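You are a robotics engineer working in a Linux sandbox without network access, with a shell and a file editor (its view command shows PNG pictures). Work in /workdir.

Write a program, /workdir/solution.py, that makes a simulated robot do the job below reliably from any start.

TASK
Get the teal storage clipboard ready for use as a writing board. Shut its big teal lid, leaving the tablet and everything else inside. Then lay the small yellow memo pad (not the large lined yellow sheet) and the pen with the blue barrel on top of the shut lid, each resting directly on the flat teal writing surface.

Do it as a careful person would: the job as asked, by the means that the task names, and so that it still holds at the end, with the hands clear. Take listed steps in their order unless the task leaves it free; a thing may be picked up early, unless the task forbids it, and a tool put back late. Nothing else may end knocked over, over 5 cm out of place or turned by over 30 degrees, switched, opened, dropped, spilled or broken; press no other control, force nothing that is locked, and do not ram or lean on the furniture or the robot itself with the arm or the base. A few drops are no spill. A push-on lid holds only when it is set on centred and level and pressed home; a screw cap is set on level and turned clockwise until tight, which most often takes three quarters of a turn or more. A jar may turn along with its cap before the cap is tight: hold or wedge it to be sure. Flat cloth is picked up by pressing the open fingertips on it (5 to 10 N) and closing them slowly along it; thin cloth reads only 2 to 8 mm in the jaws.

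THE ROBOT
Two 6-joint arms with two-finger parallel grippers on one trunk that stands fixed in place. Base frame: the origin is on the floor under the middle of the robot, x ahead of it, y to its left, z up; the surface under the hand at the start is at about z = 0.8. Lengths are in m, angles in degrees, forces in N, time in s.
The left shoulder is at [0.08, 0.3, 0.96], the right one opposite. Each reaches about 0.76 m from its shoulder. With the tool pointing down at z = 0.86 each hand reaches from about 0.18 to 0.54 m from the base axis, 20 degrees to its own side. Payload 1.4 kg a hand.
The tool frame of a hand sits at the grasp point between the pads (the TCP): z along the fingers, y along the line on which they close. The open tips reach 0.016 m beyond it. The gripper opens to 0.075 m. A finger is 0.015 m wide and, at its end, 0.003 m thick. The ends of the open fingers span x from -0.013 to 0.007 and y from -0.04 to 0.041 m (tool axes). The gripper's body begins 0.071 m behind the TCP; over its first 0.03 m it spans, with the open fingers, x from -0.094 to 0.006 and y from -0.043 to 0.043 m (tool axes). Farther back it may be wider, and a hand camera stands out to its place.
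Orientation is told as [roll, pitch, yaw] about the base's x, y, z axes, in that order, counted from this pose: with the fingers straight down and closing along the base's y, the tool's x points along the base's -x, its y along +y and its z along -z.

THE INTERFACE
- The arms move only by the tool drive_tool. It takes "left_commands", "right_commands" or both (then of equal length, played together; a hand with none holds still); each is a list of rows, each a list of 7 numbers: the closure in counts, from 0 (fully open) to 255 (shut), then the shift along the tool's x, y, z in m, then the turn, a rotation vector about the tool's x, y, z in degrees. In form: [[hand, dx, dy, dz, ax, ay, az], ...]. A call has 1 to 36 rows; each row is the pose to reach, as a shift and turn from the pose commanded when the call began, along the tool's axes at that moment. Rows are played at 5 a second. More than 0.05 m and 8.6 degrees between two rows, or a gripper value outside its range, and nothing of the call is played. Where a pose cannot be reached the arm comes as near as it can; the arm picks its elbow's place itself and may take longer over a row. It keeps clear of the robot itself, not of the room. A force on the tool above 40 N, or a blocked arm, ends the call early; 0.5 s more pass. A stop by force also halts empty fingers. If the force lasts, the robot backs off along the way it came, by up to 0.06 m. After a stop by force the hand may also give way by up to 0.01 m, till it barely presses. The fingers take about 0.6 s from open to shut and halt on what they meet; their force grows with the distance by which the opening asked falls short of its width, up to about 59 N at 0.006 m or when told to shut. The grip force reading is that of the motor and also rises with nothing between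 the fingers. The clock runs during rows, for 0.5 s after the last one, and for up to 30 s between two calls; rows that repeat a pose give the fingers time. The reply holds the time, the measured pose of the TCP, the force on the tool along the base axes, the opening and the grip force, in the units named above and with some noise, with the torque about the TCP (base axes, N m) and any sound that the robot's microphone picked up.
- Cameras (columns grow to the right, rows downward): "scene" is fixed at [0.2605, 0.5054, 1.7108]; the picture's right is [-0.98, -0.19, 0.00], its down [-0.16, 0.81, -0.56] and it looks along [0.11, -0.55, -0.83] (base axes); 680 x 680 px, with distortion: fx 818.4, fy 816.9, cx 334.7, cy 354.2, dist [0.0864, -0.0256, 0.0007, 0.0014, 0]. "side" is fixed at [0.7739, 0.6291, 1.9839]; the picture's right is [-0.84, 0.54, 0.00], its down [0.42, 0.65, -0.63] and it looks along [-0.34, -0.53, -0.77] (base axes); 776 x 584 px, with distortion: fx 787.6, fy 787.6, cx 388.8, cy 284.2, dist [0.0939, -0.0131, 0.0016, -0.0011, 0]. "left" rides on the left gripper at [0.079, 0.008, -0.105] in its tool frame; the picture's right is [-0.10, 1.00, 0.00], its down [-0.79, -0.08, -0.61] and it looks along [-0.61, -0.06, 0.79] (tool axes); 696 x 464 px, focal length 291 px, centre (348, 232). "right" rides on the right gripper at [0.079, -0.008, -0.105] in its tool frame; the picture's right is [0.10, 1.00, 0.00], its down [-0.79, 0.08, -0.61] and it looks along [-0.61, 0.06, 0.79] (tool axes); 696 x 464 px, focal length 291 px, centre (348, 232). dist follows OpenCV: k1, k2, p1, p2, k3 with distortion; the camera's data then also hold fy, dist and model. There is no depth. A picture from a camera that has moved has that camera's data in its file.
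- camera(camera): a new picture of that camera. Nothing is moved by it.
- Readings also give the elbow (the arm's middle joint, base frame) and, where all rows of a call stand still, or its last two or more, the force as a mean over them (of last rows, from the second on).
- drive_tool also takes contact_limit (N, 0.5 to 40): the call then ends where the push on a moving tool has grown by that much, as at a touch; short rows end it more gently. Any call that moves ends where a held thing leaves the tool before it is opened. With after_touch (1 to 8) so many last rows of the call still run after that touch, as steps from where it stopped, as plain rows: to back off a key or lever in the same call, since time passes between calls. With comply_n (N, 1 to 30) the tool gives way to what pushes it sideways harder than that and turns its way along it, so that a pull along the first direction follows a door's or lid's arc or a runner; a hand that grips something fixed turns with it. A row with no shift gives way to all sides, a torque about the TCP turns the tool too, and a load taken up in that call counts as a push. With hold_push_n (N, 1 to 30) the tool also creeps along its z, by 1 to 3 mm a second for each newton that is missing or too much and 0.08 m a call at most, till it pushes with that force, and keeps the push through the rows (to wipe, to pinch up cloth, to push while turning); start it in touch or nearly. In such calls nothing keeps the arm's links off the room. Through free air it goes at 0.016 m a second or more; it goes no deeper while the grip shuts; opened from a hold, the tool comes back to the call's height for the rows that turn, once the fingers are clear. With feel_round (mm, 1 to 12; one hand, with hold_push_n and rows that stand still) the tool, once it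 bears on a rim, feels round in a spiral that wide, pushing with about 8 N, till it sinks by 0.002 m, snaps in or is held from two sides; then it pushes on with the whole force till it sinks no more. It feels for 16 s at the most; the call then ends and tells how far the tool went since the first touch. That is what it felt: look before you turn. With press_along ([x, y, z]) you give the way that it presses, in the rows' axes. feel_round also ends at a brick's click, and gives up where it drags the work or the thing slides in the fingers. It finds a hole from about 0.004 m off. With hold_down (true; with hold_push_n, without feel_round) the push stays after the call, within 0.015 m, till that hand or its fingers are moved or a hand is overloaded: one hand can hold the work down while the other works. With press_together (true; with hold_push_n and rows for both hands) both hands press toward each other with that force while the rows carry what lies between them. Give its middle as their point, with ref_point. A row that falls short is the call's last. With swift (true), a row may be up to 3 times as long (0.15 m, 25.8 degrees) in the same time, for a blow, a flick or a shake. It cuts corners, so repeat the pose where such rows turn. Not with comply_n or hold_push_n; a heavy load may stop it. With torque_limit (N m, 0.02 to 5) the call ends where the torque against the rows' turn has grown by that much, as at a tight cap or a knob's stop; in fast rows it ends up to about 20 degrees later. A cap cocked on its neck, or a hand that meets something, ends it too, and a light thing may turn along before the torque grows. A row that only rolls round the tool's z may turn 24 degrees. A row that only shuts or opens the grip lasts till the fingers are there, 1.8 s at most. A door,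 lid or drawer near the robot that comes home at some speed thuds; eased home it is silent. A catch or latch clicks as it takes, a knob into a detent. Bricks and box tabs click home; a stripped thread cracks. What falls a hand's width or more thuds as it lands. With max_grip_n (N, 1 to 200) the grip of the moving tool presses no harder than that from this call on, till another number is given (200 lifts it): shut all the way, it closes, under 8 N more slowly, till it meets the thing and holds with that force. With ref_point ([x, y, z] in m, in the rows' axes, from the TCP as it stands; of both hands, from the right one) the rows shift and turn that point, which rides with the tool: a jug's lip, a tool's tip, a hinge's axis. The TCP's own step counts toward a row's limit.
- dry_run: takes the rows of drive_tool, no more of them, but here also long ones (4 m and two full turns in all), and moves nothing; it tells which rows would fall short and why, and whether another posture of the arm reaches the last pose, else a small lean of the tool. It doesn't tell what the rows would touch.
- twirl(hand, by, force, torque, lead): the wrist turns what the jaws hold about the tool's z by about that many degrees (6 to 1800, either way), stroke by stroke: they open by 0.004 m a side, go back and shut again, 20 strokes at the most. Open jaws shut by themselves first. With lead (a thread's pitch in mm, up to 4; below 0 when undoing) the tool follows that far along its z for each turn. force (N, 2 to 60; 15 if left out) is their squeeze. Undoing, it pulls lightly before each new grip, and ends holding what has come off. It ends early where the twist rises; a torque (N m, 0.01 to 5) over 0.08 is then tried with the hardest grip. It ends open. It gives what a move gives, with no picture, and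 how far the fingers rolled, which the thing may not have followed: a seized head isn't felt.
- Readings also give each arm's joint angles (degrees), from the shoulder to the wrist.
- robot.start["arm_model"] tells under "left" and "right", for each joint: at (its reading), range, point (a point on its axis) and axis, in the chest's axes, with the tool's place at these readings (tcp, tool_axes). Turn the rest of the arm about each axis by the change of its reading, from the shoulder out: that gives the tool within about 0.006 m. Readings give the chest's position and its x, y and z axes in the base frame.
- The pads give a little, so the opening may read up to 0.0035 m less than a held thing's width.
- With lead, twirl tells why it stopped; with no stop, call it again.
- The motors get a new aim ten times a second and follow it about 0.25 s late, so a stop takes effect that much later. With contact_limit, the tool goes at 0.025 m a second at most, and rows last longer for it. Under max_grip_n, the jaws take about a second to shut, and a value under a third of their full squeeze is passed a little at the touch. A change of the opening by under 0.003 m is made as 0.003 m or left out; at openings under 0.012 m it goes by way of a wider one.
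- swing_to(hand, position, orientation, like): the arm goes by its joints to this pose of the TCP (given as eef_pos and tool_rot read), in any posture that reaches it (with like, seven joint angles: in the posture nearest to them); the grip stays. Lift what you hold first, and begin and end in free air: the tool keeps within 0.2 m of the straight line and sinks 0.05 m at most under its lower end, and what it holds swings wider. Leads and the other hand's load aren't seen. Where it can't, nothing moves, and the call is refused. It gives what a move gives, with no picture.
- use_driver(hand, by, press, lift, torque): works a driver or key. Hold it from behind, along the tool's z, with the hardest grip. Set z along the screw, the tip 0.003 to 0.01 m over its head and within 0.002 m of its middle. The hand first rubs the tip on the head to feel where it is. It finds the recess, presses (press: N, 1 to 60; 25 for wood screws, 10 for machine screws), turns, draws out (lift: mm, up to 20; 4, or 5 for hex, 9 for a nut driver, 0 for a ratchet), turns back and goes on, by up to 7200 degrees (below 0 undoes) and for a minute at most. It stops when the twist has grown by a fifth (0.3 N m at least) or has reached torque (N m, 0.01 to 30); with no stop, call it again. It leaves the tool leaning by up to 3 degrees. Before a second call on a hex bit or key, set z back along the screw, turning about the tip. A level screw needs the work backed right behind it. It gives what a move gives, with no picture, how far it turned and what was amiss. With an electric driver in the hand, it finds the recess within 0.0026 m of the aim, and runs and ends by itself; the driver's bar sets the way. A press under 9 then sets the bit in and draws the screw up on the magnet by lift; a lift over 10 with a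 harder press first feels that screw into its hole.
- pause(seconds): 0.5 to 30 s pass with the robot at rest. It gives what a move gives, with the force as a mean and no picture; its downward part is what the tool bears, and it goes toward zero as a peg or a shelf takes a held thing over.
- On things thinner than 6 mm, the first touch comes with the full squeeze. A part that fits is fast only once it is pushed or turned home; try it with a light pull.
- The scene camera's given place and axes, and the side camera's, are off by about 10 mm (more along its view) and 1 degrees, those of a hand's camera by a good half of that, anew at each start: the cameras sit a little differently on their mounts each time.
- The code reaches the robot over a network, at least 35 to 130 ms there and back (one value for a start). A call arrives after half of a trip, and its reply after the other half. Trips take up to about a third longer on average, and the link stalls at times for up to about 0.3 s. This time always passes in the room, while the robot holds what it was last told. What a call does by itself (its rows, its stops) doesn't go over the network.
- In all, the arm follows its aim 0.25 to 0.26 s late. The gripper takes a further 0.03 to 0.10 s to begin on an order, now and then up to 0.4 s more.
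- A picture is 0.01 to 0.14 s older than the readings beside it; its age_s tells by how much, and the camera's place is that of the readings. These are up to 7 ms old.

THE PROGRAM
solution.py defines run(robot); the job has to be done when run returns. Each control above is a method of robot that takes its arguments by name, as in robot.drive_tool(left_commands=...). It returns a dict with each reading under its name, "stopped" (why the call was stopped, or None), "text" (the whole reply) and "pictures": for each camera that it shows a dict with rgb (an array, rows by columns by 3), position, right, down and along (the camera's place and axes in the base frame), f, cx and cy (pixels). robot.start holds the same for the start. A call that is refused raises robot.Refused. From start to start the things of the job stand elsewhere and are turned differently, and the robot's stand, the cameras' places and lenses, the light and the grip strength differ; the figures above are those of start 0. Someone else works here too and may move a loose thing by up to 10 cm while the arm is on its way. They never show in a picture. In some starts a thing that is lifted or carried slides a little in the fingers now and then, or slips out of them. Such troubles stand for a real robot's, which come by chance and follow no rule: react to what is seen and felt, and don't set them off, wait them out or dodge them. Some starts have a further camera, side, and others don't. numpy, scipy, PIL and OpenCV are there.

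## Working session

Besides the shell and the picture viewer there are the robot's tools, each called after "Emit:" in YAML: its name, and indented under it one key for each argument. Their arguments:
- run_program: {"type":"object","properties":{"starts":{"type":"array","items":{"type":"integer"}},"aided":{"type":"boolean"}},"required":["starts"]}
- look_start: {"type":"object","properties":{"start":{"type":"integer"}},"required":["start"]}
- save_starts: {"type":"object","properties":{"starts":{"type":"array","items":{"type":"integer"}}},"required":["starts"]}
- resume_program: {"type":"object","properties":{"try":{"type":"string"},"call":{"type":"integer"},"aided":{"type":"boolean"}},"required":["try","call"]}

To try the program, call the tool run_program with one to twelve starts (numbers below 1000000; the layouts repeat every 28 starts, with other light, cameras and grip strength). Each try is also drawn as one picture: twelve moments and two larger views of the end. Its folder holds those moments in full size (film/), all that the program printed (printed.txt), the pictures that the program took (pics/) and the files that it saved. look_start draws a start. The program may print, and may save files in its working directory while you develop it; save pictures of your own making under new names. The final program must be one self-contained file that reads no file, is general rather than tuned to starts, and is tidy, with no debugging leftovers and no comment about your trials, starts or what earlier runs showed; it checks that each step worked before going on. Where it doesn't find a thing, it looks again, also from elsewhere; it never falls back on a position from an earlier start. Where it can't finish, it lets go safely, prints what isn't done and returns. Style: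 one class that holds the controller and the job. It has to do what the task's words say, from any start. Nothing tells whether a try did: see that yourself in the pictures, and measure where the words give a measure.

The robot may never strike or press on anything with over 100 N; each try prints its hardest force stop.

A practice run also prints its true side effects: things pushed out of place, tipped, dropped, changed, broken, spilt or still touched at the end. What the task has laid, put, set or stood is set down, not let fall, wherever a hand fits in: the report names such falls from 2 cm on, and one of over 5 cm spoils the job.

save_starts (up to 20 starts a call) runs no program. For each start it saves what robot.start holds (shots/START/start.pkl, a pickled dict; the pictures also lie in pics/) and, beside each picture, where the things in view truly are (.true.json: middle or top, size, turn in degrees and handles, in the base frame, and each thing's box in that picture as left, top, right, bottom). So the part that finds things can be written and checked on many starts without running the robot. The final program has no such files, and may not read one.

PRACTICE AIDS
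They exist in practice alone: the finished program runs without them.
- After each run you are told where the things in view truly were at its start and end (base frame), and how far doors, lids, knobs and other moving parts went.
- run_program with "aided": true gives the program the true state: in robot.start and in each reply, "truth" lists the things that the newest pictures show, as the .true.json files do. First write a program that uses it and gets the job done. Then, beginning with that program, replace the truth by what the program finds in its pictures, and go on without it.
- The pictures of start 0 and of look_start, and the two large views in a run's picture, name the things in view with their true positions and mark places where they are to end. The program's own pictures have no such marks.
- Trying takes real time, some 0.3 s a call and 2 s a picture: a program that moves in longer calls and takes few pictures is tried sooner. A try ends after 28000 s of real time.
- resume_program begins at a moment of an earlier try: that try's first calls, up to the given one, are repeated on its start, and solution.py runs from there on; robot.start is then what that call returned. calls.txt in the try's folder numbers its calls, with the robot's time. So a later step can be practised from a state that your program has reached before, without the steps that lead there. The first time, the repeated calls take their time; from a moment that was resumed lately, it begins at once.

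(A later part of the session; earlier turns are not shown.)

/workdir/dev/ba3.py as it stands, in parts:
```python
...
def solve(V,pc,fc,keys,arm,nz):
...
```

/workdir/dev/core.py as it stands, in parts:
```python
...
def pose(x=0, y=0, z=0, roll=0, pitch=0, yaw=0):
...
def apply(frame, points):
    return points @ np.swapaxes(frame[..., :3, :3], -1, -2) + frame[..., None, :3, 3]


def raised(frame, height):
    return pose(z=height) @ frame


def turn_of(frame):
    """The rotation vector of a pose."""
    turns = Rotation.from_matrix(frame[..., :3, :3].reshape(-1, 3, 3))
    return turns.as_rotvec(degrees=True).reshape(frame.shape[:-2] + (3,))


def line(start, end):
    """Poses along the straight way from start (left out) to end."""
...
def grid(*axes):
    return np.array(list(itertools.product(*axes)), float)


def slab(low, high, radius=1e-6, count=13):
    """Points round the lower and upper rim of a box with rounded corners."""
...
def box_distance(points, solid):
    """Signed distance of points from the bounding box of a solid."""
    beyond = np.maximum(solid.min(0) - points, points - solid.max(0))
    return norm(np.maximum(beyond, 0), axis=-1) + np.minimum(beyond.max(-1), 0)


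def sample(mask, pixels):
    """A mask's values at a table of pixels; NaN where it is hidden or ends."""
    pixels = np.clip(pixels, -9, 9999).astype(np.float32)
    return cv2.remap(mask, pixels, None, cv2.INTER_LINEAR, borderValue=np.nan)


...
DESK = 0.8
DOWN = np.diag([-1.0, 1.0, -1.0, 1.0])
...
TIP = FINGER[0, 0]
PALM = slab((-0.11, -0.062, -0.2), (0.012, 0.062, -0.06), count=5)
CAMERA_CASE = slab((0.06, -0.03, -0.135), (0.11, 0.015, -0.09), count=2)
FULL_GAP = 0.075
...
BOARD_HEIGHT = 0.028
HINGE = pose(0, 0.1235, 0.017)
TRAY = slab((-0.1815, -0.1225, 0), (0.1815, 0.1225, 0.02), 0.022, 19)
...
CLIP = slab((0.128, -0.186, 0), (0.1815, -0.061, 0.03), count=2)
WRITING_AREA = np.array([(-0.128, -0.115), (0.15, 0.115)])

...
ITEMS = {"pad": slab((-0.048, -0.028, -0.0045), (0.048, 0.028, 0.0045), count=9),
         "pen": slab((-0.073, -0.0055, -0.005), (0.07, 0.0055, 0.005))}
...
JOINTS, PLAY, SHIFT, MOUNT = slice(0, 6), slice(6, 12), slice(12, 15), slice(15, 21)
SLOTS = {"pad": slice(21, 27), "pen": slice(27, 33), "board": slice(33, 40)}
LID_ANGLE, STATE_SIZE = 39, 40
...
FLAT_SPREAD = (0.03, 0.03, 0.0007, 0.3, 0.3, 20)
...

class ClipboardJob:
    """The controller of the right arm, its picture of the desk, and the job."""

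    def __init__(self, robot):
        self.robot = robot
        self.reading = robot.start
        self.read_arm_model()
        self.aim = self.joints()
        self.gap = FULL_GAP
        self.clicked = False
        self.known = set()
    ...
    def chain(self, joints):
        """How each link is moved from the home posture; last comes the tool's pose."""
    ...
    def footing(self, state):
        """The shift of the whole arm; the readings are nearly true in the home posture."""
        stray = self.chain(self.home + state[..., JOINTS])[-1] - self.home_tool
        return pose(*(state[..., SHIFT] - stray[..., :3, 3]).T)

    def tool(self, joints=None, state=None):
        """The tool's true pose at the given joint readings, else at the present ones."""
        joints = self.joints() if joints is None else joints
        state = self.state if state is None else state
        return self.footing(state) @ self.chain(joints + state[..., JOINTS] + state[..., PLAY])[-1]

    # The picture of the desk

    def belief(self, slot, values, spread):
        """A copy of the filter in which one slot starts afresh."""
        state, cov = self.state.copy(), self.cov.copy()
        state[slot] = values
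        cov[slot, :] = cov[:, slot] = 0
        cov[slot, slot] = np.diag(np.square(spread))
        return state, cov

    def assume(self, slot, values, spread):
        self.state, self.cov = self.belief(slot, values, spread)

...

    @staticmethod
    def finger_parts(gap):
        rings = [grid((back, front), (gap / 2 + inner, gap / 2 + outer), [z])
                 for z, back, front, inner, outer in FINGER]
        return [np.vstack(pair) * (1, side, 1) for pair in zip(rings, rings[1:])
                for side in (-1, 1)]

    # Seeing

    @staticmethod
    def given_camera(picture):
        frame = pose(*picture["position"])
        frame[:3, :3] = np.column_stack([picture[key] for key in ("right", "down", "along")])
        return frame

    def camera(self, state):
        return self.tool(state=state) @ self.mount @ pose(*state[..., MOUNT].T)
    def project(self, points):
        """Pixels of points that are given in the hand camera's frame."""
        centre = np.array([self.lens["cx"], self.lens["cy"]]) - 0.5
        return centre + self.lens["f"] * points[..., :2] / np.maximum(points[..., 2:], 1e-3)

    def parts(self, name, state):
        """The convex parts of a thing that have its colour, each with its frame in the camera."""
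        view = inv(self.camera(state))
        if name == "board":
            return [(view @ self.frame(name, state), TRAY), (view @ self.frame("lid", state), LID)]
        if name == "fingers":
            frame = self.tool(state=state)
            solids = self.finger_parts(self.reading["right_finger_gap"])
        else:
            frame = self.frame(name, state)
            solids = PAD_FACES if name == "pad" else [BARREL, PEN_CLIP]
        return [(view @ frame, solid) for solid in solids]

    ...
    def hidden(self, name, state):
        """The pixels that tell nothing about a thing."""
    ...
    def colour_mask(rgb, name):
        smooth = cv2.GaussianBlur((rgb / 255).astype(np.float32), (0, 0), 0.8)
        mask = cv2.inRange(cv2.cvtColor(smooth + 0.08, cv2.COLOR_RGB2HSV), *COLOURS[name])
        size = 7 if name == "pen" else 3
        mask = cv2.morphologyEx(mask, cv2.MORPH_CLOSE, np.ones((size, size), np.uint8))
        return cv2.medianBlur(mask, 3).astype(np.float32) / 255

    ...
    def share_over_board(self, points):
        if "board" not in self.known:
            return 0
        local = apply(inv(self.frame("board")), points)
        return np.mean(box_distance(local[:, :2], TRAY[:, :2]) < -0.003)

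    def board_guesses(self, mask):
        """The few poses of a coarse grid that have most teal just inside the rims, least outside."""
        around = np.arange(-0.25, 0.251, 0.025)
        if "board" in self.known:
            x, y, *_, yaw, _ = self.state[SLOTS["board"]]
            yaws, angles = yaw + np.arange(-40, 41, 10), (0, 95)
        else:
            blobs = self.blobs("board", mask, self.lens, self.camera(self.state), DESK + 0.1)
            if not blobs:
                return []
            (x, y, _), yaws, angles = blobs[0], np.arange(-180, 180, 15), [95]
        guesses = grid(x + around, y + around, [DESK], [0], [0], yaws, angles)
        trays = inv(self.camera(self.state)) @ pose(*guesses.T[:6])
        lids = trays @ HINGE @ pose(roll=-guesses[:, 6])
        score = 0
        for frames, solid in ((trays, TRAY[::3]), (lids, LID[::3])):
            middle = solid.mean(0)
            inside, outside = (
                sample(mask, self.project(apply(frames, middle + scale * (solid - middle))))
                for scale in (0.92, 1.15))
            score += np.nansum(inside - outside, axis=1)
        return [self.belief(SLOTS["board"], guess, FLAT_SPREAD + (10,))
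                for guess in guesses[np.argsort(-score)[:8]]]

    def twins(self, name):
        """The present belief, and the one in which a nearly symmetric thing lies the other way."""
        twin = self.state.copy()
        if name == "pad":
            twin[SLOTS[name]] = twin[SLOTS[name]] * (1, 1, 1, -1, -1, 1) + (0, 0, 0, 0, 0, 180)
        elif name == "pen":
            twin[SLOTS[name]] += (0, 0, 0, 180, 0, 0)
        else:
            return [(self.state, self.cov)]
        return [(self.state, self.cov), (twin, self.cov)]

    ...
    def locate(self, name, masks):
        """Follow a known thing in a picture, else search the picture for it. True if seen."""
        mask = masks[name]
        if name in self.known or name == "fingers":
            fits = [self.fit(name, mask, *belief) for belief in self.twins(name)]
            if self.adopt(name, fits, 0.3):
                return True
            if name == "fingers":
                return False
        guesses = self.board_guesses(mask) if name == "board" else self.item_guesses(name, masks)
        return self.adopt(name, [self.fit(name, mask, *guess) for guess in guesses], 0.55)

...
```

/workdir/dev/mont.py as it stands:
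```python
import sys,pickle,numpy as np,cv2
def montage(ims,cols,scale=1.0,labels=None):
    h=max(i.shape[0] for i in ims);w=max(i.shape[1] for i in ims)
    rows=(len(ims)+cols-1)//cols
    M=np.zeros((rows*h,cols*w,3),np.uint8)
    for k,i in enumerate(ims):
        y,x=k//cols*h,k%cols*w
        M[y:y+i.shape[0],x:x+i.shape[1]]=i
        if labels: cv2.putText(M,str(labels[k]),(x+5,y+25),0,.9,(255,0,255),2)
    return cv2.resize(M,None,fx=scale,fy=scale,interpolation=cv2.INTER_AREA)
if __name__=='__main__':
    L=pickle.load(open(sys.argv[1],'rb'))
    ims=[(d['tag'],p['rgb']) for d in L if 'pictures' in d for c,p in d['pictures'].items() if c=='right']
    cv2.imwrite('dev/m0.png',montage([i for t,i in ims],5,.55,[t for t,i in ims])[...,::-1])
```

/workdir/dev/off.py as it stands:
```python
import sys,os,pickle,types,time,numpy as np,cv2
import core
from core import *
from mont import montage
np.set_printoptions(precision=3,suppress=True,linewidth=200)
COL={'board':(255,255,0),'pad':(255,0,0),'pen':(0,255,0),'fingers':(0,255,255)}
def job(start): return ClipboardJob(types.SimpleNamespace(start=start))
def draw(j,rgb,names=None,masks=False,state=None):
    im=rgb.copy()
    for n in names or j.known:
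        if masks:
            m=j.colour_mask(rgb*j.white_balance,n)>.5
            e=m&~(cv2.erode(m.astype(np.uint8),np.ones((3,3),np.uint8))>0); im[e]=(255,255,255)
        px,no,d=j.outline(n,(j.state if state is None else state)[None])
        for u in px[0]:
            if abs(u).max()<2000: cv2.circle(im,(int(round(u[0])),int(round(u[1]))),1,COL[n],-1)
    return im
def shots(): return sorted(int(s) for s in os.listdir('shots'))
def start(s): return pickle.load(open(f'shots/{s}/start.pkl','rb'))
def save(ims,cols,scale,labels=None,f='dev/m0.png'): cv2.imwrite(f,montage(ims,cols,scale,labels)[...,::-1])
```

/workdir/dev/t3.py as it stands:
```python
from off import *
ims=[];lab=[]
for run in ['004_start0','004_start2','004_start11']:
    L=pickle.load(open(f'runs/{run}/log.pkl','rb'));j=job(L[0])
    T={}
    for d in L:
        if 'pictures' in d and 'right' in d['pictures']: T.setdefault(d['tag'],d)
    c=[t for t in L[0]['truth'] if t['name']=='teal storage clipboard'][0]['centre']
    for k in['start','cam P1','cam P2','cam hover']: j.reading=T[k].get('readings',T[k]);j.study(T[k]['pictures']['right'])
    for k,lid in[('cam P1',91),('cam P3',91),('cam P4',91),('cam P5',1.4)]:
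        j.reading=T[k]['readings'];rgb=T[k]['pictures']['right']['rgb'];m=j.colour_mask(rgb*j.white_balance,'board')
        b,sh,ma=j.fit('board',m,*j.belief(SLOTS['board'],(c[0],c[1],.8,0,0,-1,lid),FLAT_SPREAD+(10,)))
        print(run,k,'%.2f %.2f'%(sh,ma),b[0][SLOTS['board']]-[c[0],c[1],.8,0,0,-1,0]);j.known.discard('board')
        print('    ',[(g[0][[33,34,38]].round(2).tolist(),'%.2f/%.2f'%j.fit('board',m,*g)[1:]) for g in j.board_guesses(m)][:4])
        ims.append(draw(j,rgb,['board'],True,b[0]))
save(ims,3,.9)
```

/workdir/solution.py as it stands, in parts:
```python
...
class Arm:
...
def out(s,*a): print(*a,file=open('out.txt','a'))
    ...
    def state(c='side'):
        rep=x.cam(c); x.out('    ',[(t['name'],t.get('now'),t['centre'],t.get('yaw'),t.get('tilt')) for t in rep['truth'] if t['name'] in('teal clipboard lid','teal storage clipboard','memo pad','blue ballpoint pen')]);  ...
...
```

View /workdir/dev/m0.png

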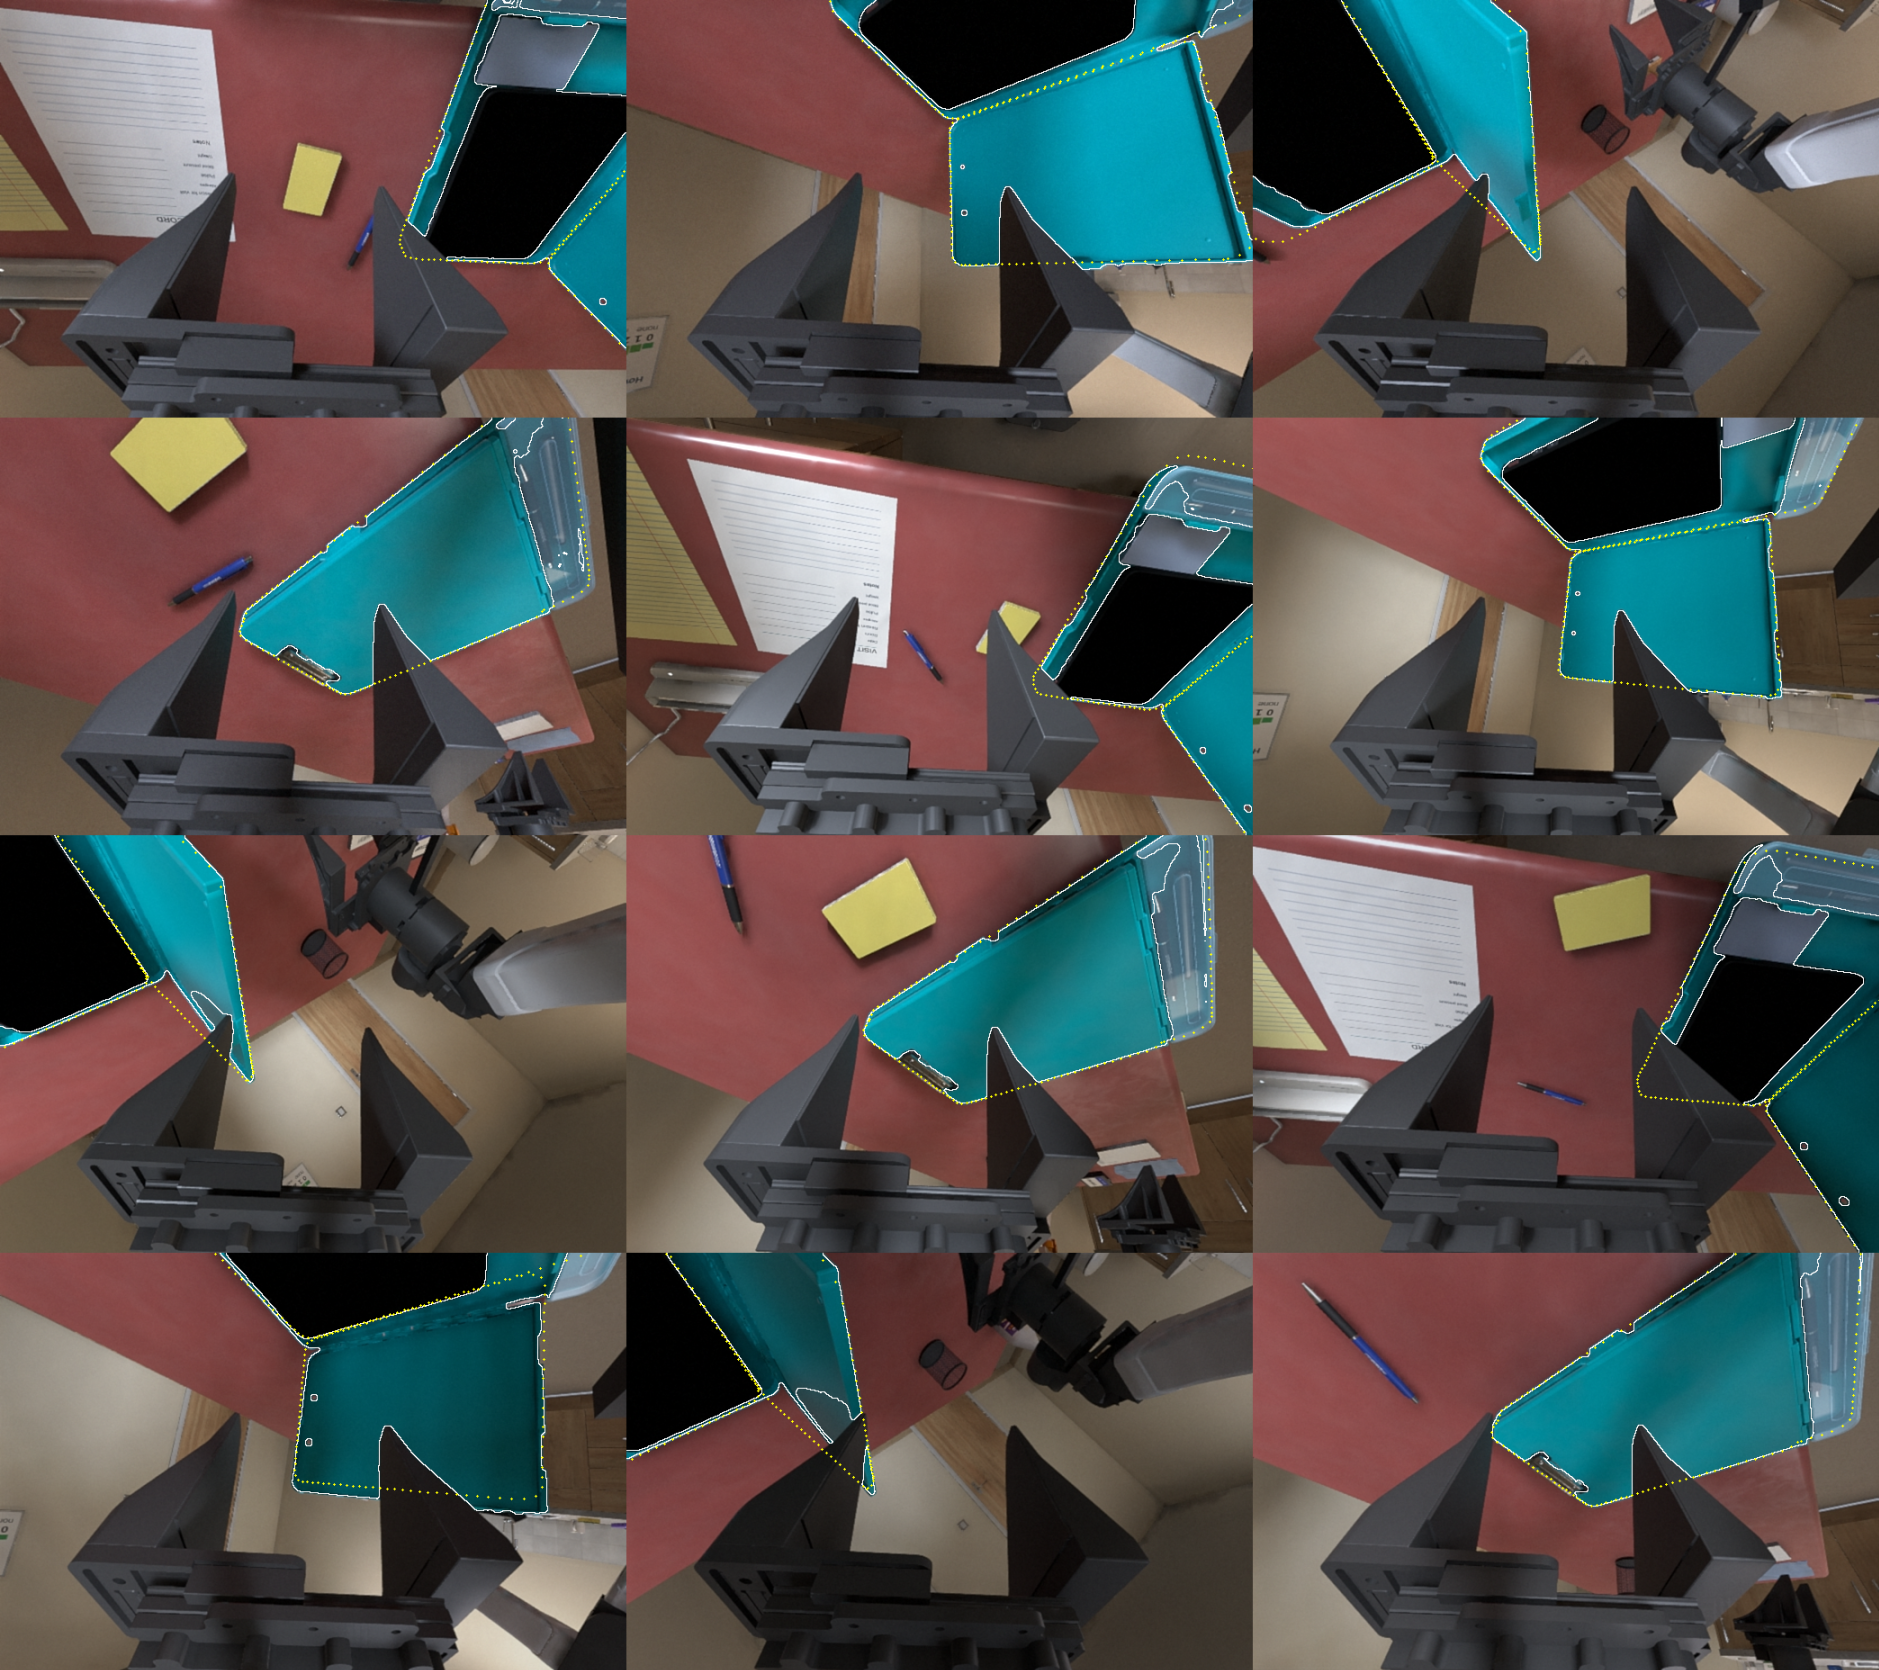

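```bash
cd /workdir && python3 - <<'E'
s=open('dev/core.py').read()
a=s.index('TRAY = ');b=s.index('WRITING_AREA')
s=s[:a]+'''TRAY = slab((-0.1815, -0.118, 0.002), (0.1815, 0.1215, 0.019), 0.022, 19)
FLAP_ZONE = slab((-0.19, -0.13, 0), (-0.131, 0.13, BOARD_HEIGHT))
LID = slab((-0.13, -0.244, 0), (0.1815, -0.003, 0.011), 0.012, 19)
KNUCKLES = slab((-0.125, -0.008, -0.005), (0.16, 0.005, 0.005))
LATCH = slab((-0.025, -0.252, -0.017), (0.029, -0.244, 0.011), count=2)
CLIP = slab((0.128, -0.186, 0), (0.1815, -0.061, 0.03), count=2)
'''+s[b:]
s=s.replace('''            return [(view @ self.frame(name, state), TRAY), (view @ self.frame("lid", state), LID)]
''','''            lid = view @ self.frame("lid", state)
            return [(view @ self.frame(name, state), TRAY), (lid, LID), (lid, KNUCKLES)]
''')
a=s.index('    def board_guesses(');b=s.index('    def twins(')
s=s[:a]+'''    def board_guesses(self, masks):
        """Beliefs for the poses of a coarse grid that cover most teal and least of other colours."""
        camera, around = self.camera(self.state), np.arange(-0.24, 0.241, 0.03)
        blobs = self.blobs("board", masks["board"], self.lens, camera, DESK + 0.1)
        if not blobs:
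            return []
        if "board" in self.known:
            x, y, *_, yaw, _ = self.state[SLOTS["board"]]
            yaws, angles = yaw + np.arange(-30, 31, 15), (0, 95)
        else:
            (x, y, _), yaws, angles = blobs[0], np.arange(-180, 180, 15), [95]
        guesses = grid(x + around, y + around, [DESK], [0], [0], yaws, angles)
        gain = (2 * masks["board"] - 1 + masks["fingers"])[::8, ::8]
        face = grid((-0.14, 0.18), (-0.245, 0), [0])[[0, 1, 3, 2]]
        hinges = inv(camera) @ pose(*guesses.T[:6]) @ HINGE
        frames = np.stack([hinges, hinges @ pose(roll=-guesses[:, 6])], 1)
        scores = []
        for faces in np.round(self.project(apply(frames, face)) / 8).astype(np.int32):
            canvas = np.zeros(gain.shape, np.uint8)
            for corners in faces:
                cv2.fillConvexPoly(canvas, np.clip(corners, -500, 500), 1)
            scores.append(gain[canvas > 0].sum())
        return [self.belief(SLOTS["board"], guess, FLAT_SPREAD + (10,))
                for guess in guesses[np.argsort(scores)[-4:]]]

'''+s[b:]
s=s.replace('self.board_guesses(mask) if','self.board_guesses(masks) if')

s=s.replace('''

class ClipboardJob:''','''
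# Working heights, the length of a row's step, and forces in N.
HOVER, NEAR, CARRY_ROOM = 0.06, 0.03, 0.015
BRISK, CAREFUL, SLOW = 0.03, 0.012, 0.005
GRIP_FORCE, LATCH_FORCE = 18, 32
OPENINGS = {"pad": (FULL_GAP, 0.066), "pen": (0.034, 0.02)}


class ClipboardJob:''')

s=s.replace('''    # The picture of the desk
''','''    def solve(self, goals):
        """Joint readings for stacked true poses, and their least room to a limit (-1: no way)."""
        goals = inv(self.footing(self.state)) @ goals
        low, high = (self.limits + np.outer((0, 0, 12, 0, 0, 0), (1, 0))).T
        joints = np.tile(self.home, (len(goals), 1))
        for _ in range(25):
            *links, tool = self.chain(joints + self.state[JOINTS])
            error = np.c_[(goals - tool)[:, :3, 3], 0.2 * np.radians(turn_of(goals @ inv(tool)))]
            slopes = []
            for link, axis, pivot in zip(links, self.axes, self.pivots):
                axis, lever = link[:, :3, :3] @ axis, tool[:, :3, 3] - apply(link, pivot[None])[:, 0]
                slopes.append(np.c_[np.cross(axis, lever), 0.2 * axis])
            slopes = np.stack(slopes, 1)
            damped = slopes @ np.swapaxes(slopes, 1, 2) + 1e-4 * np.eye(6)
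            change = np.degrees(np.linalg.solve(damped, slopes @ error[..., None])[..., 0])
            change /= np.maximum(1, abs(change).max(1, keepdims=True) / 20)
            joints = np.clip(joints + change, low, high)
        room = np.minimum(joints - low, high - joints).min(1)
        return joints, np.where(norm(error, axis=1) < 5e-4, room, -1)

    def strain(self, *goal_sets):
        """A cost for nearing the joints' limits in any of the sets; infinite if out of reach."""
        room = self.solve(np.concatenate(goal_sets))[1].reshape(len(goal_sets), -1).min(0)
        return np.where(room > 2.5, np.maximum(0, 15 - room) / 10, np.inf)

    # Moving

    def note(self, reply):
        self.reading = reply
        self.clicked |= "click" in reply["text"]

    def play(self, postures, step=CAREFUL, rest=1, **options):
        """Drive through the postures with the jaws at self.gap. False if the call ended early."""
        knots = np.vstack([self.aim, postures])
        way = np.vstack([np.linspace(a, b, 40) for a, b in zip(knots, knots[1:])])
        frames = self.chain(way)[-1]
        steps = inv(frames[:-1]) @ frames[1:]
        effort = np.maximum(norm(steps[:, :3, 3], axis=1) / step, norm(turn_of(steps), axis=1) / 7)
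        effort = np.r_[0, np.cumsum(effort + 1e-9)]
        marks = np.linspace(0, effort[-1], int(effort[-1]) + 2)[1:]
        marks = np.r_[marks, [effort[-1]] * rest]
        way = np.column_stack([np.interp(marks, effort, angles) for angles in way.T])
        closure = round(255 * (1 - self.gap / FULL_GAP))
        for stretch in np.array_split(way, (len(way) + 35) // 36):
            changes = inv(self.chain(self.aim)[-1]) @ self.chain(stretch)[-1]
            rows = [[closure, *row] for row in np.c_[changes[:, :3, 3], turn_of(changes)].tolist()]
            self.note(self.robot.drive_tool(right_commands=rows, **options))
            self.aim = stretch[-1]
            if self.reading["stopped"] or "short by" in self.reading["text"]:
                self.stay()
                return False
        return True

    def stay(self):
        """After an early end the commanded pose is unknown: make it the present one."""
        self.aim, here = self.joints(), self.reading
        try:
            self.note(self.robot.swing_to(hand="right", position=here["right_eef_pos"],
                                          orientation=here["right_tool_rot"],
                                          like=here["right_joint angles"]))
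        except self.robot.Refused:
            pass

    def lag(self):
        """How far friction and weight keep the joints from their aim."""
        return self.aim - self.joints()

    def glide(self, *goals, step=CAREFUL, lag=0):
        """Move the tool along straight lines, as far as the arm can follow them."""
        way = np.vstack([line(a, b) for a, b in zip((self.tool(), *goals), goals)])
        postures, room = self.solve(way)
        count = np.argmax(np.r_[room, -1] < 0)
        postures = np.clip(postures[:count] + lag, *self.limits.T)
        return count > 0 and self.play(postures, step) and count == len(way)

    def set_jaws(self, gap):
        self.gap = gap
        self.play([self.aim], rest=2, max_grip_n=GRIP_FORCE)

    def way_is_free(self, posture):
        """Whether a turn of the joints keeps the hand off things, or no nearer than at its ends."""
        frames = self.tool(np.linspace(self.joints(), posture, 25))
        points = apply(frames, self.hand_points(FULL_GAP))
        room = np.minimum(self.clearance(points), points[..., 2].min(-1) - DESK - 0.01)
        return room.min() > min(room[0], room[-1], 0.035) - 0.005

    def travel(self, goal):
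        """Go to a pose in free air by the joints; if that way is blocked, over a high posture."""
        posture = self.solve(goal[None])[0][0]
        if self.way_is_free(posture):
            return self.play([posture], BRISK)
        high = self.solve(raised(self.home_tool, [0.1]))[0][0]
        return self.play([high, posture], BRISK)

    def lower(self, goal):
        """Sink toward a pose till the hand bears lightly on something. Gives its height over it."""
        self.glide(raised(goal, 0.012), step=SLOW, lag=self.lag())
        lag = self.lag()
        self.glide(raised(goal, -0.001), step=SLOW, lag=lag)
        for depth in (0.005, 0.009, 0.013, 0.017):
            aim, height = self.aim, self.tool()[2, 3]
            if not self.play(self.solve(raised(goal, [-depth]))[0] + lag, SLOW):
                break
            if height - self.tool()[2, 3] < 0.0015:
                self.play([self.joints() + lag if height > goal[2, 3] + 0.003 else aim], SLOW)
                break
        return self.tool()[2, 3] - goal[2, 3]

    def rise(self, height=HOVER):
        return self.glide(raised(self.tool(), height))

    # The picture of the desk
''')

s=s.replace('''    # Seeing
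''','''    def hand_points(self, gap):
        fingers = [np.linspace(part[:4], part[4:], 5).reshape(-1, 3)
                   for part in self.finger_parts(gap)]
        return np.vstack(fingers + [PALM, (PALM + PALM[::-1] * (0, 0, 1)) / (1, 1, 2), CAMERA_CASE])

    def clearance(self, points, names=("board", "clip", "pad", "pen")):
        """The least distance of each cloud of points from those of the things that are known."""
        lid = self.frame("lid")
        solids = {name: [(self.frame(name), solid)] for name, solid in ITEMS.items()
                  if name in self.known}
        if "board" in self.known:
            solids.update(board=[(self.frame("board"), TRAY), (lid, LID), (lid, LATCH)],
                          clip=[(lid, CLIP)])
        least = np.ones(points.shape[:-2])
        for frame, solid in itertools.chain(*(solids.get(name, []) for name in names)):
            least = np.minimum(least, box_distance(apply(inv(frame), points), solid).min(-1))
        return least

    def writing_room(self, points):
        """How far each cloud of points lies inside the writing surface."""
        local = apply(inv(self.frame("board")), points)
        return -box_distance(local[..., :2], WRITING_AREA).max(-1)

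    # Seeing
''')

s+='''
    def look(self):
        return self.study(self.robot.camera(camera="right")["pictures"]["right"])

    def viewpoint(self, target, distances, used):
        """A pose from which the camera sees the target's points, away from the places used."""
        middle = target.mean(0)
        bearing = np.degrees(np.arctan2(*(middle - self.pivots[0])[1::-1]))
        lean, side, heading, distance = grid(range(-15, 61, 15), range(-20, 41, 20),
                                             range(-100, 101, 25), distances).T
        frames = pose(*middle, side, -lean, bearing) @ pose(yaw=heading) @ DOWN
        mount = inv(self.tool()) @ self.camera(self.state)
        sighted = apply(mount, distance[:, None] * (0, -0.37, 0.93))
        frames = frames @ pose(*-sighted.T)

        cameras = frames @ mount
        clear = (~self.hidden("pad", self.state)).astype(np.float32)
        shown = np.nan_to_num(sample(clear, self.project(apply(inv(cameras), target)))).mean(1)
        points = apply(frames, self.hand_points(FULL_GAP))
        safe = (self.clearance(points) > 0.05) & (points[..., 2].min(1) > DESK + 0.09)
        safe &= box_distance(points, target).min(1) > 0.04
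        swing = norm(self.solve(frames)[0] - (self.joints() + self.home) / 2, axis=1)
        cost = self.strain(frames) + swing / 100 - 8 * shown + np.where(safe, 0, np.inf)
        for place in used:
            cost += 20 * np.maximum(0, 0.18 - norm(cameras[:, :3, 3] - place, axis=1))
        return frames[np.argmin(cost)] if np.isfinite(cost.min()) else None

    def places_to_search(self, name):
        """Where it was last, where the fixed cameras show its colour, then all over the desk."""
        if name in self.known:
            yield from [None] * 2
        for camera in [key for key in ("scene", "side") if key in self.robot.start["pictures"]]:
            picture = self.robot.camera(camera=camera)["pictures"][camera]
            mask = self.colour_mask(picture["rgb"], name)
            level = DESK + (0.1 if name == "board" else 0.01)
            for x, y, _ in self.blobs(name, mask, picture, self.given_camera(picture), level)[:2]:
                yield x, y
        for bearing, distance in grid((0, 30, -20, 55), (0.45, 0.3, 0.6)):
            yield apply(pose(*self.pivots[0], yaw=bearing), np.array([(distance, 0, 0)]))[0, :2]

    def find(self, name, afresh=False):
        """Look from place to place till the thing is seen. Gives all that the last look showed."""
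        used = [self.camera(self.state)[:3, 3]] if afresh else []
        self.gap = FULL_GAP
        for place in self.places_to_search(name):
            if place is None:
                camera = self.camera(self.state)
                target = np.vstack([apply(camera @ frame, solid)
                                    for frame, solid in self.parts(name, self.state)])
                target += 0.02 * np.sign(target - target.mean(0))
            else:
                reach, height = (0.15, 0.2) if name == "board" else (0.07, 0.01)
                target = apply(pose(*place, DESK), slab((-reach, -reach, 0), (reach, reach, height)))
            goal = self.viewpoint(target, (0.38, 0.46, 0.54) if name == "board" else (0.24, 0.3), used)
            if goal is not None and self.travel(goal):
                used.append(self.camera(self.state)[:3, 3])
                seen = self.look()
                if name in seen:
                    return seen
        return set()

    # The lid

    def lid_way(self, along, slant, first_tilt):
        """Poses that put the open jaws round the lid's free edge, ease it down and draw out."""
        start = self.state[LID_ANGLE]
        angle = np.r_[start - 20, start, np.linspace(start, 14, 8), 12, 12]
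        radius = np.r_[0.33, 0.31, np.linspace(0.213, 0.227, 8), 0.25, 0.29]
        tilt = np.interp(angle, (14, 91), (-22, first_tilt))
        return (self.frame("board") @ HINGE @ pose(roll=-angle) @ pose(along, -radius, roll=tilt + 90)
                @ pose(pitch=-slant) @ DOWN)

    def ease_lid_down(self):
        styles = grid((-0.085, -0.1, -0.06), range(5, 46, 10), (25, 35, 43, 50))
        ways = np.stack([self.lid_way(*style) for style in styles], 1)
        cost = self.strain(*ways) + norm((styles - (-0.085, 25, 43)) / (0.1, 40, 40), axis=1)
        if not np.isfinite(cost.min()):
            raise RuntimeError("the lid is out of reach")
        style = styles[np.argmin(cost)]
        way = self.lid_way(*style)
        self.gap = FULL_GAP
        if not self.travel(way[0]):
            return
        self.look()
        way = self.lid_way(*style)
        if not self.glide(*way[1:]):
            self.glide(self.tool() @ pose(z=-0.07))
        self.rise()

    def press_latch(self):
        """Press the lid's edge down at the latch with shut fingers till it clicks."""
        spot = apply(self.frame("board"), np.array([(0.002, -0.1, BOARD_HEIGHT)]))[0]
        goal = self.upright_pose([spot])
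        self.gap = 0
        if goal is None or not self.travel(raised(goal, HOVER)):
            return
        self.glide(raised(goal, NEAR))
        idle = self.reading["right_ft_force"][2]
        for depth in np.arange(0, 0.09, 0.008):
            pressed = self.play(self.solve(raised(goal, [-depth]))[0], SLOW)
            if self.clicked or not pressed or self.reading["right_ft_force"][2] - idle > LATCH_FORCE:
                break
        self.play(self.solve(raised(goal, [0, NEAR, HOVER]))[0])

    def upright_pose(self, spots):
        """The most upright pose with the fingertips on the first spot that also serves the others."""
        bearing = np.degrees(np.arctan2(*(spots[0] - self.pivots[0])[1::-1]))
        leans = np.arange(0, 46, 5)
        goals = [pose(*spot, 0, -leans, bearing) @ DOWN @ pose(z=-TIP) for spot in spots]
        cost = self.strain(*goals, *(raised(goal, HOVER) for goal in goals)) + leans / 20
        return goals[0][np.argmin(cost)] if np.isfinite(cost.min()) else None

    def shut_lid(self):
        for _ in range(3):
            if self.state[LID_ANGLE] > 8:
                self.ease_lid_down()
                if not self.find("board"):
                    raise RuntimeError("the clipboard was lost from sight")
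            if self.state[LID_ANGLE] <= 8 and not self.clicked:
                self.press_latch()
        if self.state[LID_ANGLE] > 8:
            raise RuntimeError("the lid stays open")
        if self.clicked:
            self.assume(slice(LID_ANGLE, None), 0, [0.3])

    # The pad and the pen

    def grasps(self, name):
        """(cost, tool pose, opening) of the grasps that the arm reaches, the best first."""
        frame = self.level_frame(name) if name == "pen" else self.frame(name)
        rolls = (0, -4, 4) if name == "pad" else (0, -6, 6, -12, 12, -18, 18, -24, 24)
        flip, lean, roll, along = grid((0, 180), range(-40, 41, 10), rolls, (0, -0.015, 0.015)).T
        holds = pose(along, roll=roll) @ pose(pitch=lean, yaw=flip) @ DOWN @ pose(z=-0.011)
        tips = apply(holds, self.hand_points(2 * ITEMS[name][:, 1].max()))[..., 2].min(1)
        goals = frame @ raised(holds, ITEMS[name][:, 2].min() - tips)
        ease = (self.strain(goals, raised(goals, HOVER)) + abs(lean) / 25 + abs(along) / 0.01
                + abs(roll) / max(rolls) * 3 + abs(self.solve(goals)[0][:, 5] - self.aim[5]) / 200)
        found = []
        for narrowed, gap in enumerate(OPENINGS[name]):
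            points = apply(goals, self.hand_points(gap))
            room = self.clearance(points, {"clip", *ITEMS} - {name})
            if not self.lies_on_board(name):
                room = np.minimum(room, self.clearance(points, ["board"]))
            cost = ease + narrowed + np.maximum(0, 0.005 - room) / 0.002
            usable = np.isfinite(cost) & (room > -0.001)
            usable &= apply(goals, CAMERA_CASE)[..., 2].min(1) > frame[2, 3] + 0.01
            found += [(cost[i], goals[i], gap) for i in np.flatnonzero(usable)]
        return sorted(found, key=lambda grasp: grasp[0])

    def level_frame(self, name):
        return pose(*self.state[SLOTS[name]] * (1, 1, 1, 0, 1, 1))

    def lies_on_board(self, name):
        return apply(self.frame(name), ITEMS[name])[:, 2].min() > DESK + BOARD_HEIGHT - 0.005

    def placement(self, name, grasp):
        """(cost, lifted tool pose, tool pose on the lid, the thing's pose there) for a grasp."""
        solid = ITEMS[name]
        others = {"clip", *ITEMS} - {name}
        x, y, _, _, _, yaw = self.state[SLOTS[name]]
        height = BOARD_HEIGHT + solid[:, 2].max()
        hold = inv(self.level_frame(name) if name == "pen" else self.frame(name)) @ grasp
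        lifted = pose(x, y, DESK + height + CARRY_ROOM, yaw=yaw) @ hold

        along, across, turn = grid(np.arange(-0.09, 0.11, 0.02), np.arange(-0.08, 0.081, 0.02),
                                   range(-150, 151, 15)).T
        spots = self.frame("board") @ pose(along, across, height,
                                           yaw=yaw + turn - self.state[SLOTS["board"]][5])
        load = np.vstack([apply(inv(hold), solid), self.hand_points(OPENINGS[name][0])])
        margin = self.writing_room(apply(spots, solid))
        room = self.clearance(apply(spots @ hold, load), others)
        wish = {"pad": -0.06, "pen": 0.04}[name]
        cost = (np.maximum(0, 0.03 - margin) / 0.006 + np.maximum(0, 0.03 - room) / 0.008
                + abs(along - wish) / 0.05 + abs(across) / 0.2 + abs(turn) / 150)
        order = [i for i in np.argsort(cost) if margin[i] > 0.008 and room[i] > 0.006]
        if not order:
            return None
        spots, goals = spots[order], spots[order] @ hold
        cost = cost[order] + self.strain(goals, raised(goals, HOVER))
        for i in np.argsort(cost)[:min(40, np.isfinite(cost).sum())]:
            way = line(lifted, raised(goals[i], CARRY_ROOM))
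            room = self.clearance(apply(way, load), others)
            if room.min() > min(0.01, room[0] - 0.002) and self.solve(way)[1].min() > 2:
                return cost[i], lifted, goals[i], spots[i]
        return None

    def plan(self, name):
        """The best grasp that also serves to lay the thing on the lid, as (pose, opening)."""
        best, least = None, np.inf
        for cost, grasp, gap in self.grasps(name)[:12]:
            if cost + 1 > least:
                break
            placement = self.placement(name, grasp)
            if placement and cost + placement[0] < least:
                best, least = (grasp, gap), cost + placement[0]
        return best

    def holds(self, name):
        return abs(self.reading["right_finger_gap"] - 2 * ITEMS[name][:, 1].max()) < 0.006

    def pick(self, name, grasp, gap):
        """Come down on the thing, checking on the way that it still lies there, and grip it."""
        self.gap = gap
        if not self.travel(raised(grasp, HOVER)):
            return False
        for height in (NEAR, None):
            before = self.state[SLOTS[name]].copy()
            if name not in self.look():
                return False
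            x, y, z, _, _, yaw = self.state[SLOTS[name]] - before
            turn = (yaw + 90) % 180 - 90
            if norm((x, y, z)) > (0.015 if height else 0.005) or abs(turn) > 10:
                return False
            grasp = pose(*before[:3] + (x, y, z), yaw=turn) @ pose(*-before[:3]) @ grasp
            if height:
                self.glide(raised(grasp, height))
        if self.lower(grasp) > 0.0075:
            return False
        self.set_jaws(0)
        if not self.holds(name):
            self.set_jaws(gap)
        return self.gap == 0

    def lay_down(self, name):
        """Carry the held thing low to a free place on the lid and set it down there."""
        placement = self.placement(name, self.tool())
        if placement:
            _, lifted, goal, spot = placement
            carried = (self.glide(lifted) and self.glide(lifted, lag=self.lag())
                       and self.holds(name) and self.glide(raised(goal, CARRY_ROOM)))
            place = self.tool() @ inv(goal) @ spot
            if carried and self.holds(name):
                self.lower(goal)
            yaw = np.degrees(np.arctan2(place[1, 0], place[0, 0]))
            over = self.share_over_board(apply(place, ITEMS[name])) > 0.5
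            self.assume(SLOTS[name], (*place[:2, 3], spot[2, 3] - BOARD_HEIGHT * (not over), 0, 0, yaw),
                        FLAT_SPREAD)
        self.set_jaws(OPENINGS[name][0])

    def is_laid(self, name):
        points = apply(self.frame(name), ITEMS[name])
        return (self.lies_on_board(name) and self.writing_room(points) > 0.002
                and self.clearance(points, {"clip", *ITEMS} - {name}) > 0.001)

    def lay_on_lid(self, name):
        """Bring a thing onto the writing surface. True once it is seen lying there."""
        for _ in range(8):
            if not self.find(name):
                return False
            if self.is_laid(name):
                return True
            plan = self.plan(name)
            if plan is None:
                return False
            if self.pick(name, *plan):
                self.lay_down(name)
            self.rise()
        return False

    # The job

    def move_left_hand_aside(self):
        rows = [[0, 0.01 * k, 0.025 * k, -0.012 * k, 0, 0, -4 * k] for k in range(1, 5)]
        self.note(self.robot.drive_tool(left_commands=rows))

    def run(self):
        done = dict.fromkeys(ITEMS, False)
        try:
            self.study(self.robot.start["pictures"]["right"])
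            self.move_left_hand_aside()
            if not (self.find("board") and self.find("board", afresh=True)):
                raise RuntimeError("the clipboard was not found")
            self.shut_lid()
            for name in ("pad", "pen", "pad"):
                done[name] = self.lay_on_lid(name)
        except (RuntimeError, self.robot.Refused) as trouble:
            print("Stopped:", trouble)
        print(done, self.clicked)


def run(robot):
    ClipboardJob(robot).run()
'''
open('dev/core.py','w').write(s)
E
cat > dev/tail.py <<'E'


# ---- development harness (not part of the final program)
import pickle, time, traceback
np.set_printoptions(precision=4, suppress=True, linewidth=220)


class Tap:
    def __init__(s, robot):
        s.r = robot; s.start = robot.start; s.Refused = robot.Refused; s.log = [("start", {}, dict(robot.start), None)]; s.job = None

    def __getattr__(s, name):
        def call(**kw):
            try:
                rep = getattr(s.r, name)(**kw)
            except s.Refused as e:
                s.log.append((name, kw, str(e), None)); say("REFUSED", name, e); raise
            s.log.append((name, kw, dict(rep), None))
            if name != "camera":
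                extra = [l for l in rep["text"].split("\n") if not l.startswith(("left_", "right_", "chest", "t:"))]
                T = s.job.tool(np.array(rep["right_joint angles"])[s.job.driven])
                low = apply(T, s.job.hand_points(rep["right_finger_gap"]))[:, 2].min()
                say("#%d" % (len(s.log) - 1), name[:5], "t", rep["t"], "n", len(kw.get("right_commands", [])), "tcp", T[:3, 3], "low %.4f" % low, "rot", rep["right_tool_rot"],
                    "F", rep["right_ft_force"], "gap", rep["right_finger_gap"], rep["stopped"] or "", extra or "")
            return rep
        return call


DEPTH = [0]
OUT = []


def say(*a):
    OUT.append("  " * DEPTH[0] + " ".join(str(v) for v in a))


def brief(v):
    if isinstance(v, np.ndarray) and v.shape == (4, 4):
        return "<%s %s>" % (v[:3, 3].round(3), Rotation.from_matrix((v @ DOWN)[:3, :3]).as_euler("xyz", degrees=True).round(0))
    if isinstance(v, tuple):
        return "(" + ", ".join(brief(u) for u in v) + ")"
    return "%.4f" % v if isinstance(v, float) else str(v)


def traced(job):
    def wrap(name):
        f = getattr(job, name)
        def g(*a, **k):
            say(name, brief(a)); DEPTH[0] += 1; t = time.process_time()
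            try:
                r = f(*a, **k)
            finally:
                DEPTH[0] -= 1
            say("->", name, brief(r), "%.1fs" % (time.process_time() - t)); return r
        setattr(job, name, g)
    for name in "find ease_lid_down press_latch plan pick lay_down lower lay_on_lid is_laid rake".split():
        if hasattr(job, name): wrap(name)
    fits, fit, study = [], job.fit, job.study
    def fit2(name, *a, **k):
        r = fit(name, *a, **k); fits.append((name, r[1], r[2])); return r
    def study2(picture, *a, **k):
        fits.clear(); seen = study(picture, *a, **k)
        say("#%d" % (len(job.robot.log) - 1), "look", *["%s %s" % (n, np.r_[job.state[SLOTS[n]][:3].round(3), job.state[SLOTS[n]][3:].round(1)].tolist()) for n in sorted(seen)],
            "|", *["%s %.2f/%.2f" % (n[:2], a, b) for n, a, b in fits if a > 0.2])
        job.robot.log[-1] = job.robot.log[-1][:3] + ((job.state.copy(), set(job.known), job.reading, seen),)
        return seen
    job.fit, job.study = fit2, study2
    return job


def run(robot):
    tap = Tap(robot)
    try:
        tap.job = traced(JOB(tap)); tap.job.run()
    except Exception:
        print(traceback.format_exc()[-900:]); say(traceback.format_exc())
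    finally:
        say("state", tap.job.state[:21])
        open("out.txt", "w").write("\n".join(OUT) + "\n")
        pickle.dump(tap.log, open("log.pkl", "wb"))


JOB = ClipboardJob
E
cat > dev/build.sh <<'E'
cd /workdir; cat dev/core.py dev/tail.py $1 > solution.py
E
sh dev/build.sh
sed -i "s/j.board_guesses(m)/j.board_guesses({n:j.colour_mask(rgb*j.white_balance,n) for n in COLOURS})/" dev/t3.py; python3 dev/t3.py | cut -c1-170
cat > dev/t4.py <<'E'
from off import *
st=start(1);j=job(st)
def truth(j,st):
    for t in json.load(open(f'shots/{st}/pics/000_side.true.json')) if 0 else []: pass
j.assume(SLOTS['board'],(.471,-.002,.8,0,0,-1,91),FLAT_SPREAD+(1,));j.known.add('board')
w=j.lid_way(-.085,25,42);print(w[2],j.solve(w)[1])
t=time.time();print(j.viewpoint(apply(pose(.47,.05,.8),slab((-.15,-.15,0),(.15,.15,.2))),(.38,.46,.54),[]),time.time()-t)
j.state[LID_ANGLE]=0
j.assume(SLOTS['pad'],(.554,-.192,.8045,0,0,-174),FLAT_SPREAD);j.assume(SLOTS['pen'],(.555,-.355,.805,0,0,-6),FLAT_SPREAD);j.known|={'pad','pen'}
for n in ITEMS:
    t=time.time();p=j.plan(n);print(p,time.time()-t);print(j.placement(n,p[0])[::3])
E
python3 dev/t4.py
```

```text
004_start0 cam P1 0.31 0.94 [-0.001 -0.002  0.     0.019 -0.011 -0.116 90.826]
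     [([0.33, -0.0, -15.0], '0.31/0.93'), ([0.33, -0.0, 0.0], '0.31/0.93'), ([0.39, -0.0, 0.0], '0.31/0.93'), ([0.36, -0.0, 0.0], '0.31/0.94')]
004_start0 cam P3 0.54 0.91 [ 0.002 -0.004  0.     0.102 -0.032  0.525 91.46 ]
     [([0.32, -0.01, -15.0], '0.54/0.89'), ([0.32, 0.05, -15.0], '0.54/0.86'), ([0.32, 0.02, -15.0], '0.54/0.88'), ([0.38, -0.01, 0.0], '0.54/0.91')]
004_start0 cam P4 0.48 0.95 [-0.003  0.015  0.     0.045 -0.008 -1.147 89.648]
     [([0.51, 0.18, 165.0], '0.55/0.16'), ([0.45, 0.18, 165.0], '0.30/0.20'), ([0.42, 0.18, 165.0], '0.16/0.51'), ([0.48, 0.18, 165.0], '0.34/0.20')]
004_start0 cam P5 0.61 0.83 [-0.001 -0.001  0.     0.083  0.009 -0.277  2.028]
     [([0.36, 0.04, 105.0], '0.38/0.17'), ([0.39, 0.01, 105.0], '0.42/0.31'), ([0.39, 0.04, -135.0], '0.56/0.17'), ([0.36, 0.01, 105.0], '0.33/0.22')]
004_start2 cam P1 0.35 0.95 [-0.007 -0.003 -0.    -0.023  0.016 -0.746 90.978]
     [([0.43, 0.13, -15.0], '0.43/0.34'), ([0.34, 0.1, -30.0], '0.41/0.33'), ([0.4, 0.04, 0.0], '0.35/0.94'), ([0.43, 0.04, 0.0], '0.35/0.95')]
004_start2 cam P3 0.58 0.97 [ 0.003 -0.004  0.     0.095 -0.039  0.504 91.275]
     [([0.41, 0.06, -15.0], '0.58/0.97'), ([0.47, 0.03, 15.0], '0.58/0.95'), ([0.44, 0.03, 0.0], '0.58/0.97'), ([0.44, 0.06, 0.0], '0.58/0.97')]
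004_start2 cam P4 0.44 0.99 [ 0.001  0.004  0.    -0.019 -0.031 -0.965 90.398]
     [([0.49, 0.11, 120.0], '0.25/0.21'), ([0.49, 0.17, 45.0], '0.69/0.09'), ([0.49, 0.05, 105.0], '0.27/0.28'), ([0.49, 0.14, 30.0], '0.65/0.09')]
004_start2 cam P5 0.60 0.84 [-0.001 -0.002  0.     0.025 -0.004 -0.394  1.811]
     [([0.47, 0.12, -135.0], '0.43/0.21'), ([0.44, 0.03, 105.0], '0.35/0.37'), ([0.41, 0.06, 105.0], '0.39/0.18'), ([0.44, 0.09, -135.0], '0.46/0.13')]
004_start11 cam P1 0.21 0.99 [ 0.011  0.004  0.     0.001 -0.004  2.496 90.82 ]
     [([0.36, 0.19, -75.0], '0.32/0.39'), ([0.45, 0.01, 0.0], '0.20/0.99'), ([0.42, -0.02, 0.0], '0.21/0.95'), ([0.42, 0.01, 0.0], '0.21/0.99')]
004_start11 cam P3 0.53 0.71 [ 0.005  0.001  0.     0.071 -0.112  2.708 89.64 ]
     [([0.37, 0.02, -15.0], '0.48/0.50'), ([0.43, 0.05, 0.0], '0.53/0.71'), ([0.43, -0.01, 0.0], '0.53/0.69'), ([0.43, 0.02, 0.0], '0.53/0.71')]
004_start11 cam P4 0.36 0.97 [ 0.002  0.014  0.     0.044 -0.03  -0.454 89.191]
     [([0.37, 0.0, 0.0], '0.36/0.93'), ([0.34, 0.0, 0.0], '0.30/0.52'), ([0.4, 0.0, 0.0], '0.35/0.98'), ([0.43, 0.0, 0.0], '0.36/0.97')]
004_start11 cam P5 0.58 0.78 [ 0.003  0.001  0.     0.147 -0.009 -0.046  1.919]
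     [([0.41, 0.05, -105.0], '0.39/0.63'), ([0.35, -0.01, -165.0], '0.21/0.62'), ([0.44, 0.05, -135.0], '0.43/0.15'), ([0.41, 0.02, 105.0], '0.34/0.20')]
[[-0.901  0.013  0.433  0.388]
 [ 0.293  0.755  0.587  0.127]
 [-0.319  0.656 -0.684  1.03 ]
 [ 0.     0.     0.     1.   ]] [41.049 29.028 56.705 60.524 62.841 64.082 54.829 46.612 39.75  34.715 33.323 34.709]
[[-0.38  -0.649  0.659  0.175]
 [-0.325  0.761  0.562 -0.209]
 [-0.866  0.    -0.5    1.049]
 [ 0.     0.     0.     1.   ]] 0.1376664638519287
(array([[-0.979, -0.105,  0.173,  0.552],
       [-0.103,  0.995,  0.018, -0.192],
       [-0.174,  0.   , -0.985,  0.816],
       [ 0.   ,  0.   ,  0.   ,  1.   ]]), 0.075) 0.2607715129852295
(np.float64(0.6000000000000003), array([[-0.407,  0.914,  0.   ,  0.421],
       [-0.914, -0.407,  0.   , -0.001],
       [ 0.   ,  0.   ,  1.   ,  0.833],
       [ 0.   ,  0.   ,  0.   ,  1.   ]]))
(array([[-0.979,  0.105,  0.173,  0.553],
       [ 0.103,  0.995, -0.018, -0.355],
       [-0.174,  0.   , -0.985,  0.816],
       [ 0.   ,  0.   ,  0.   ,  1.   ]]), 0.034) 0.3555171489715576
(np.float64(1.1053281309118754), array([[ 0.988, -0.156,  0.   ,  0.48 ],
       [ 0.156,  0.988,  0.   , -0.062],
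       [ 0.   ,  0.   ,  1.   ,  0.833],
       [ 0.   ,  0.   ,  0.   ,  1.   ]]))
```

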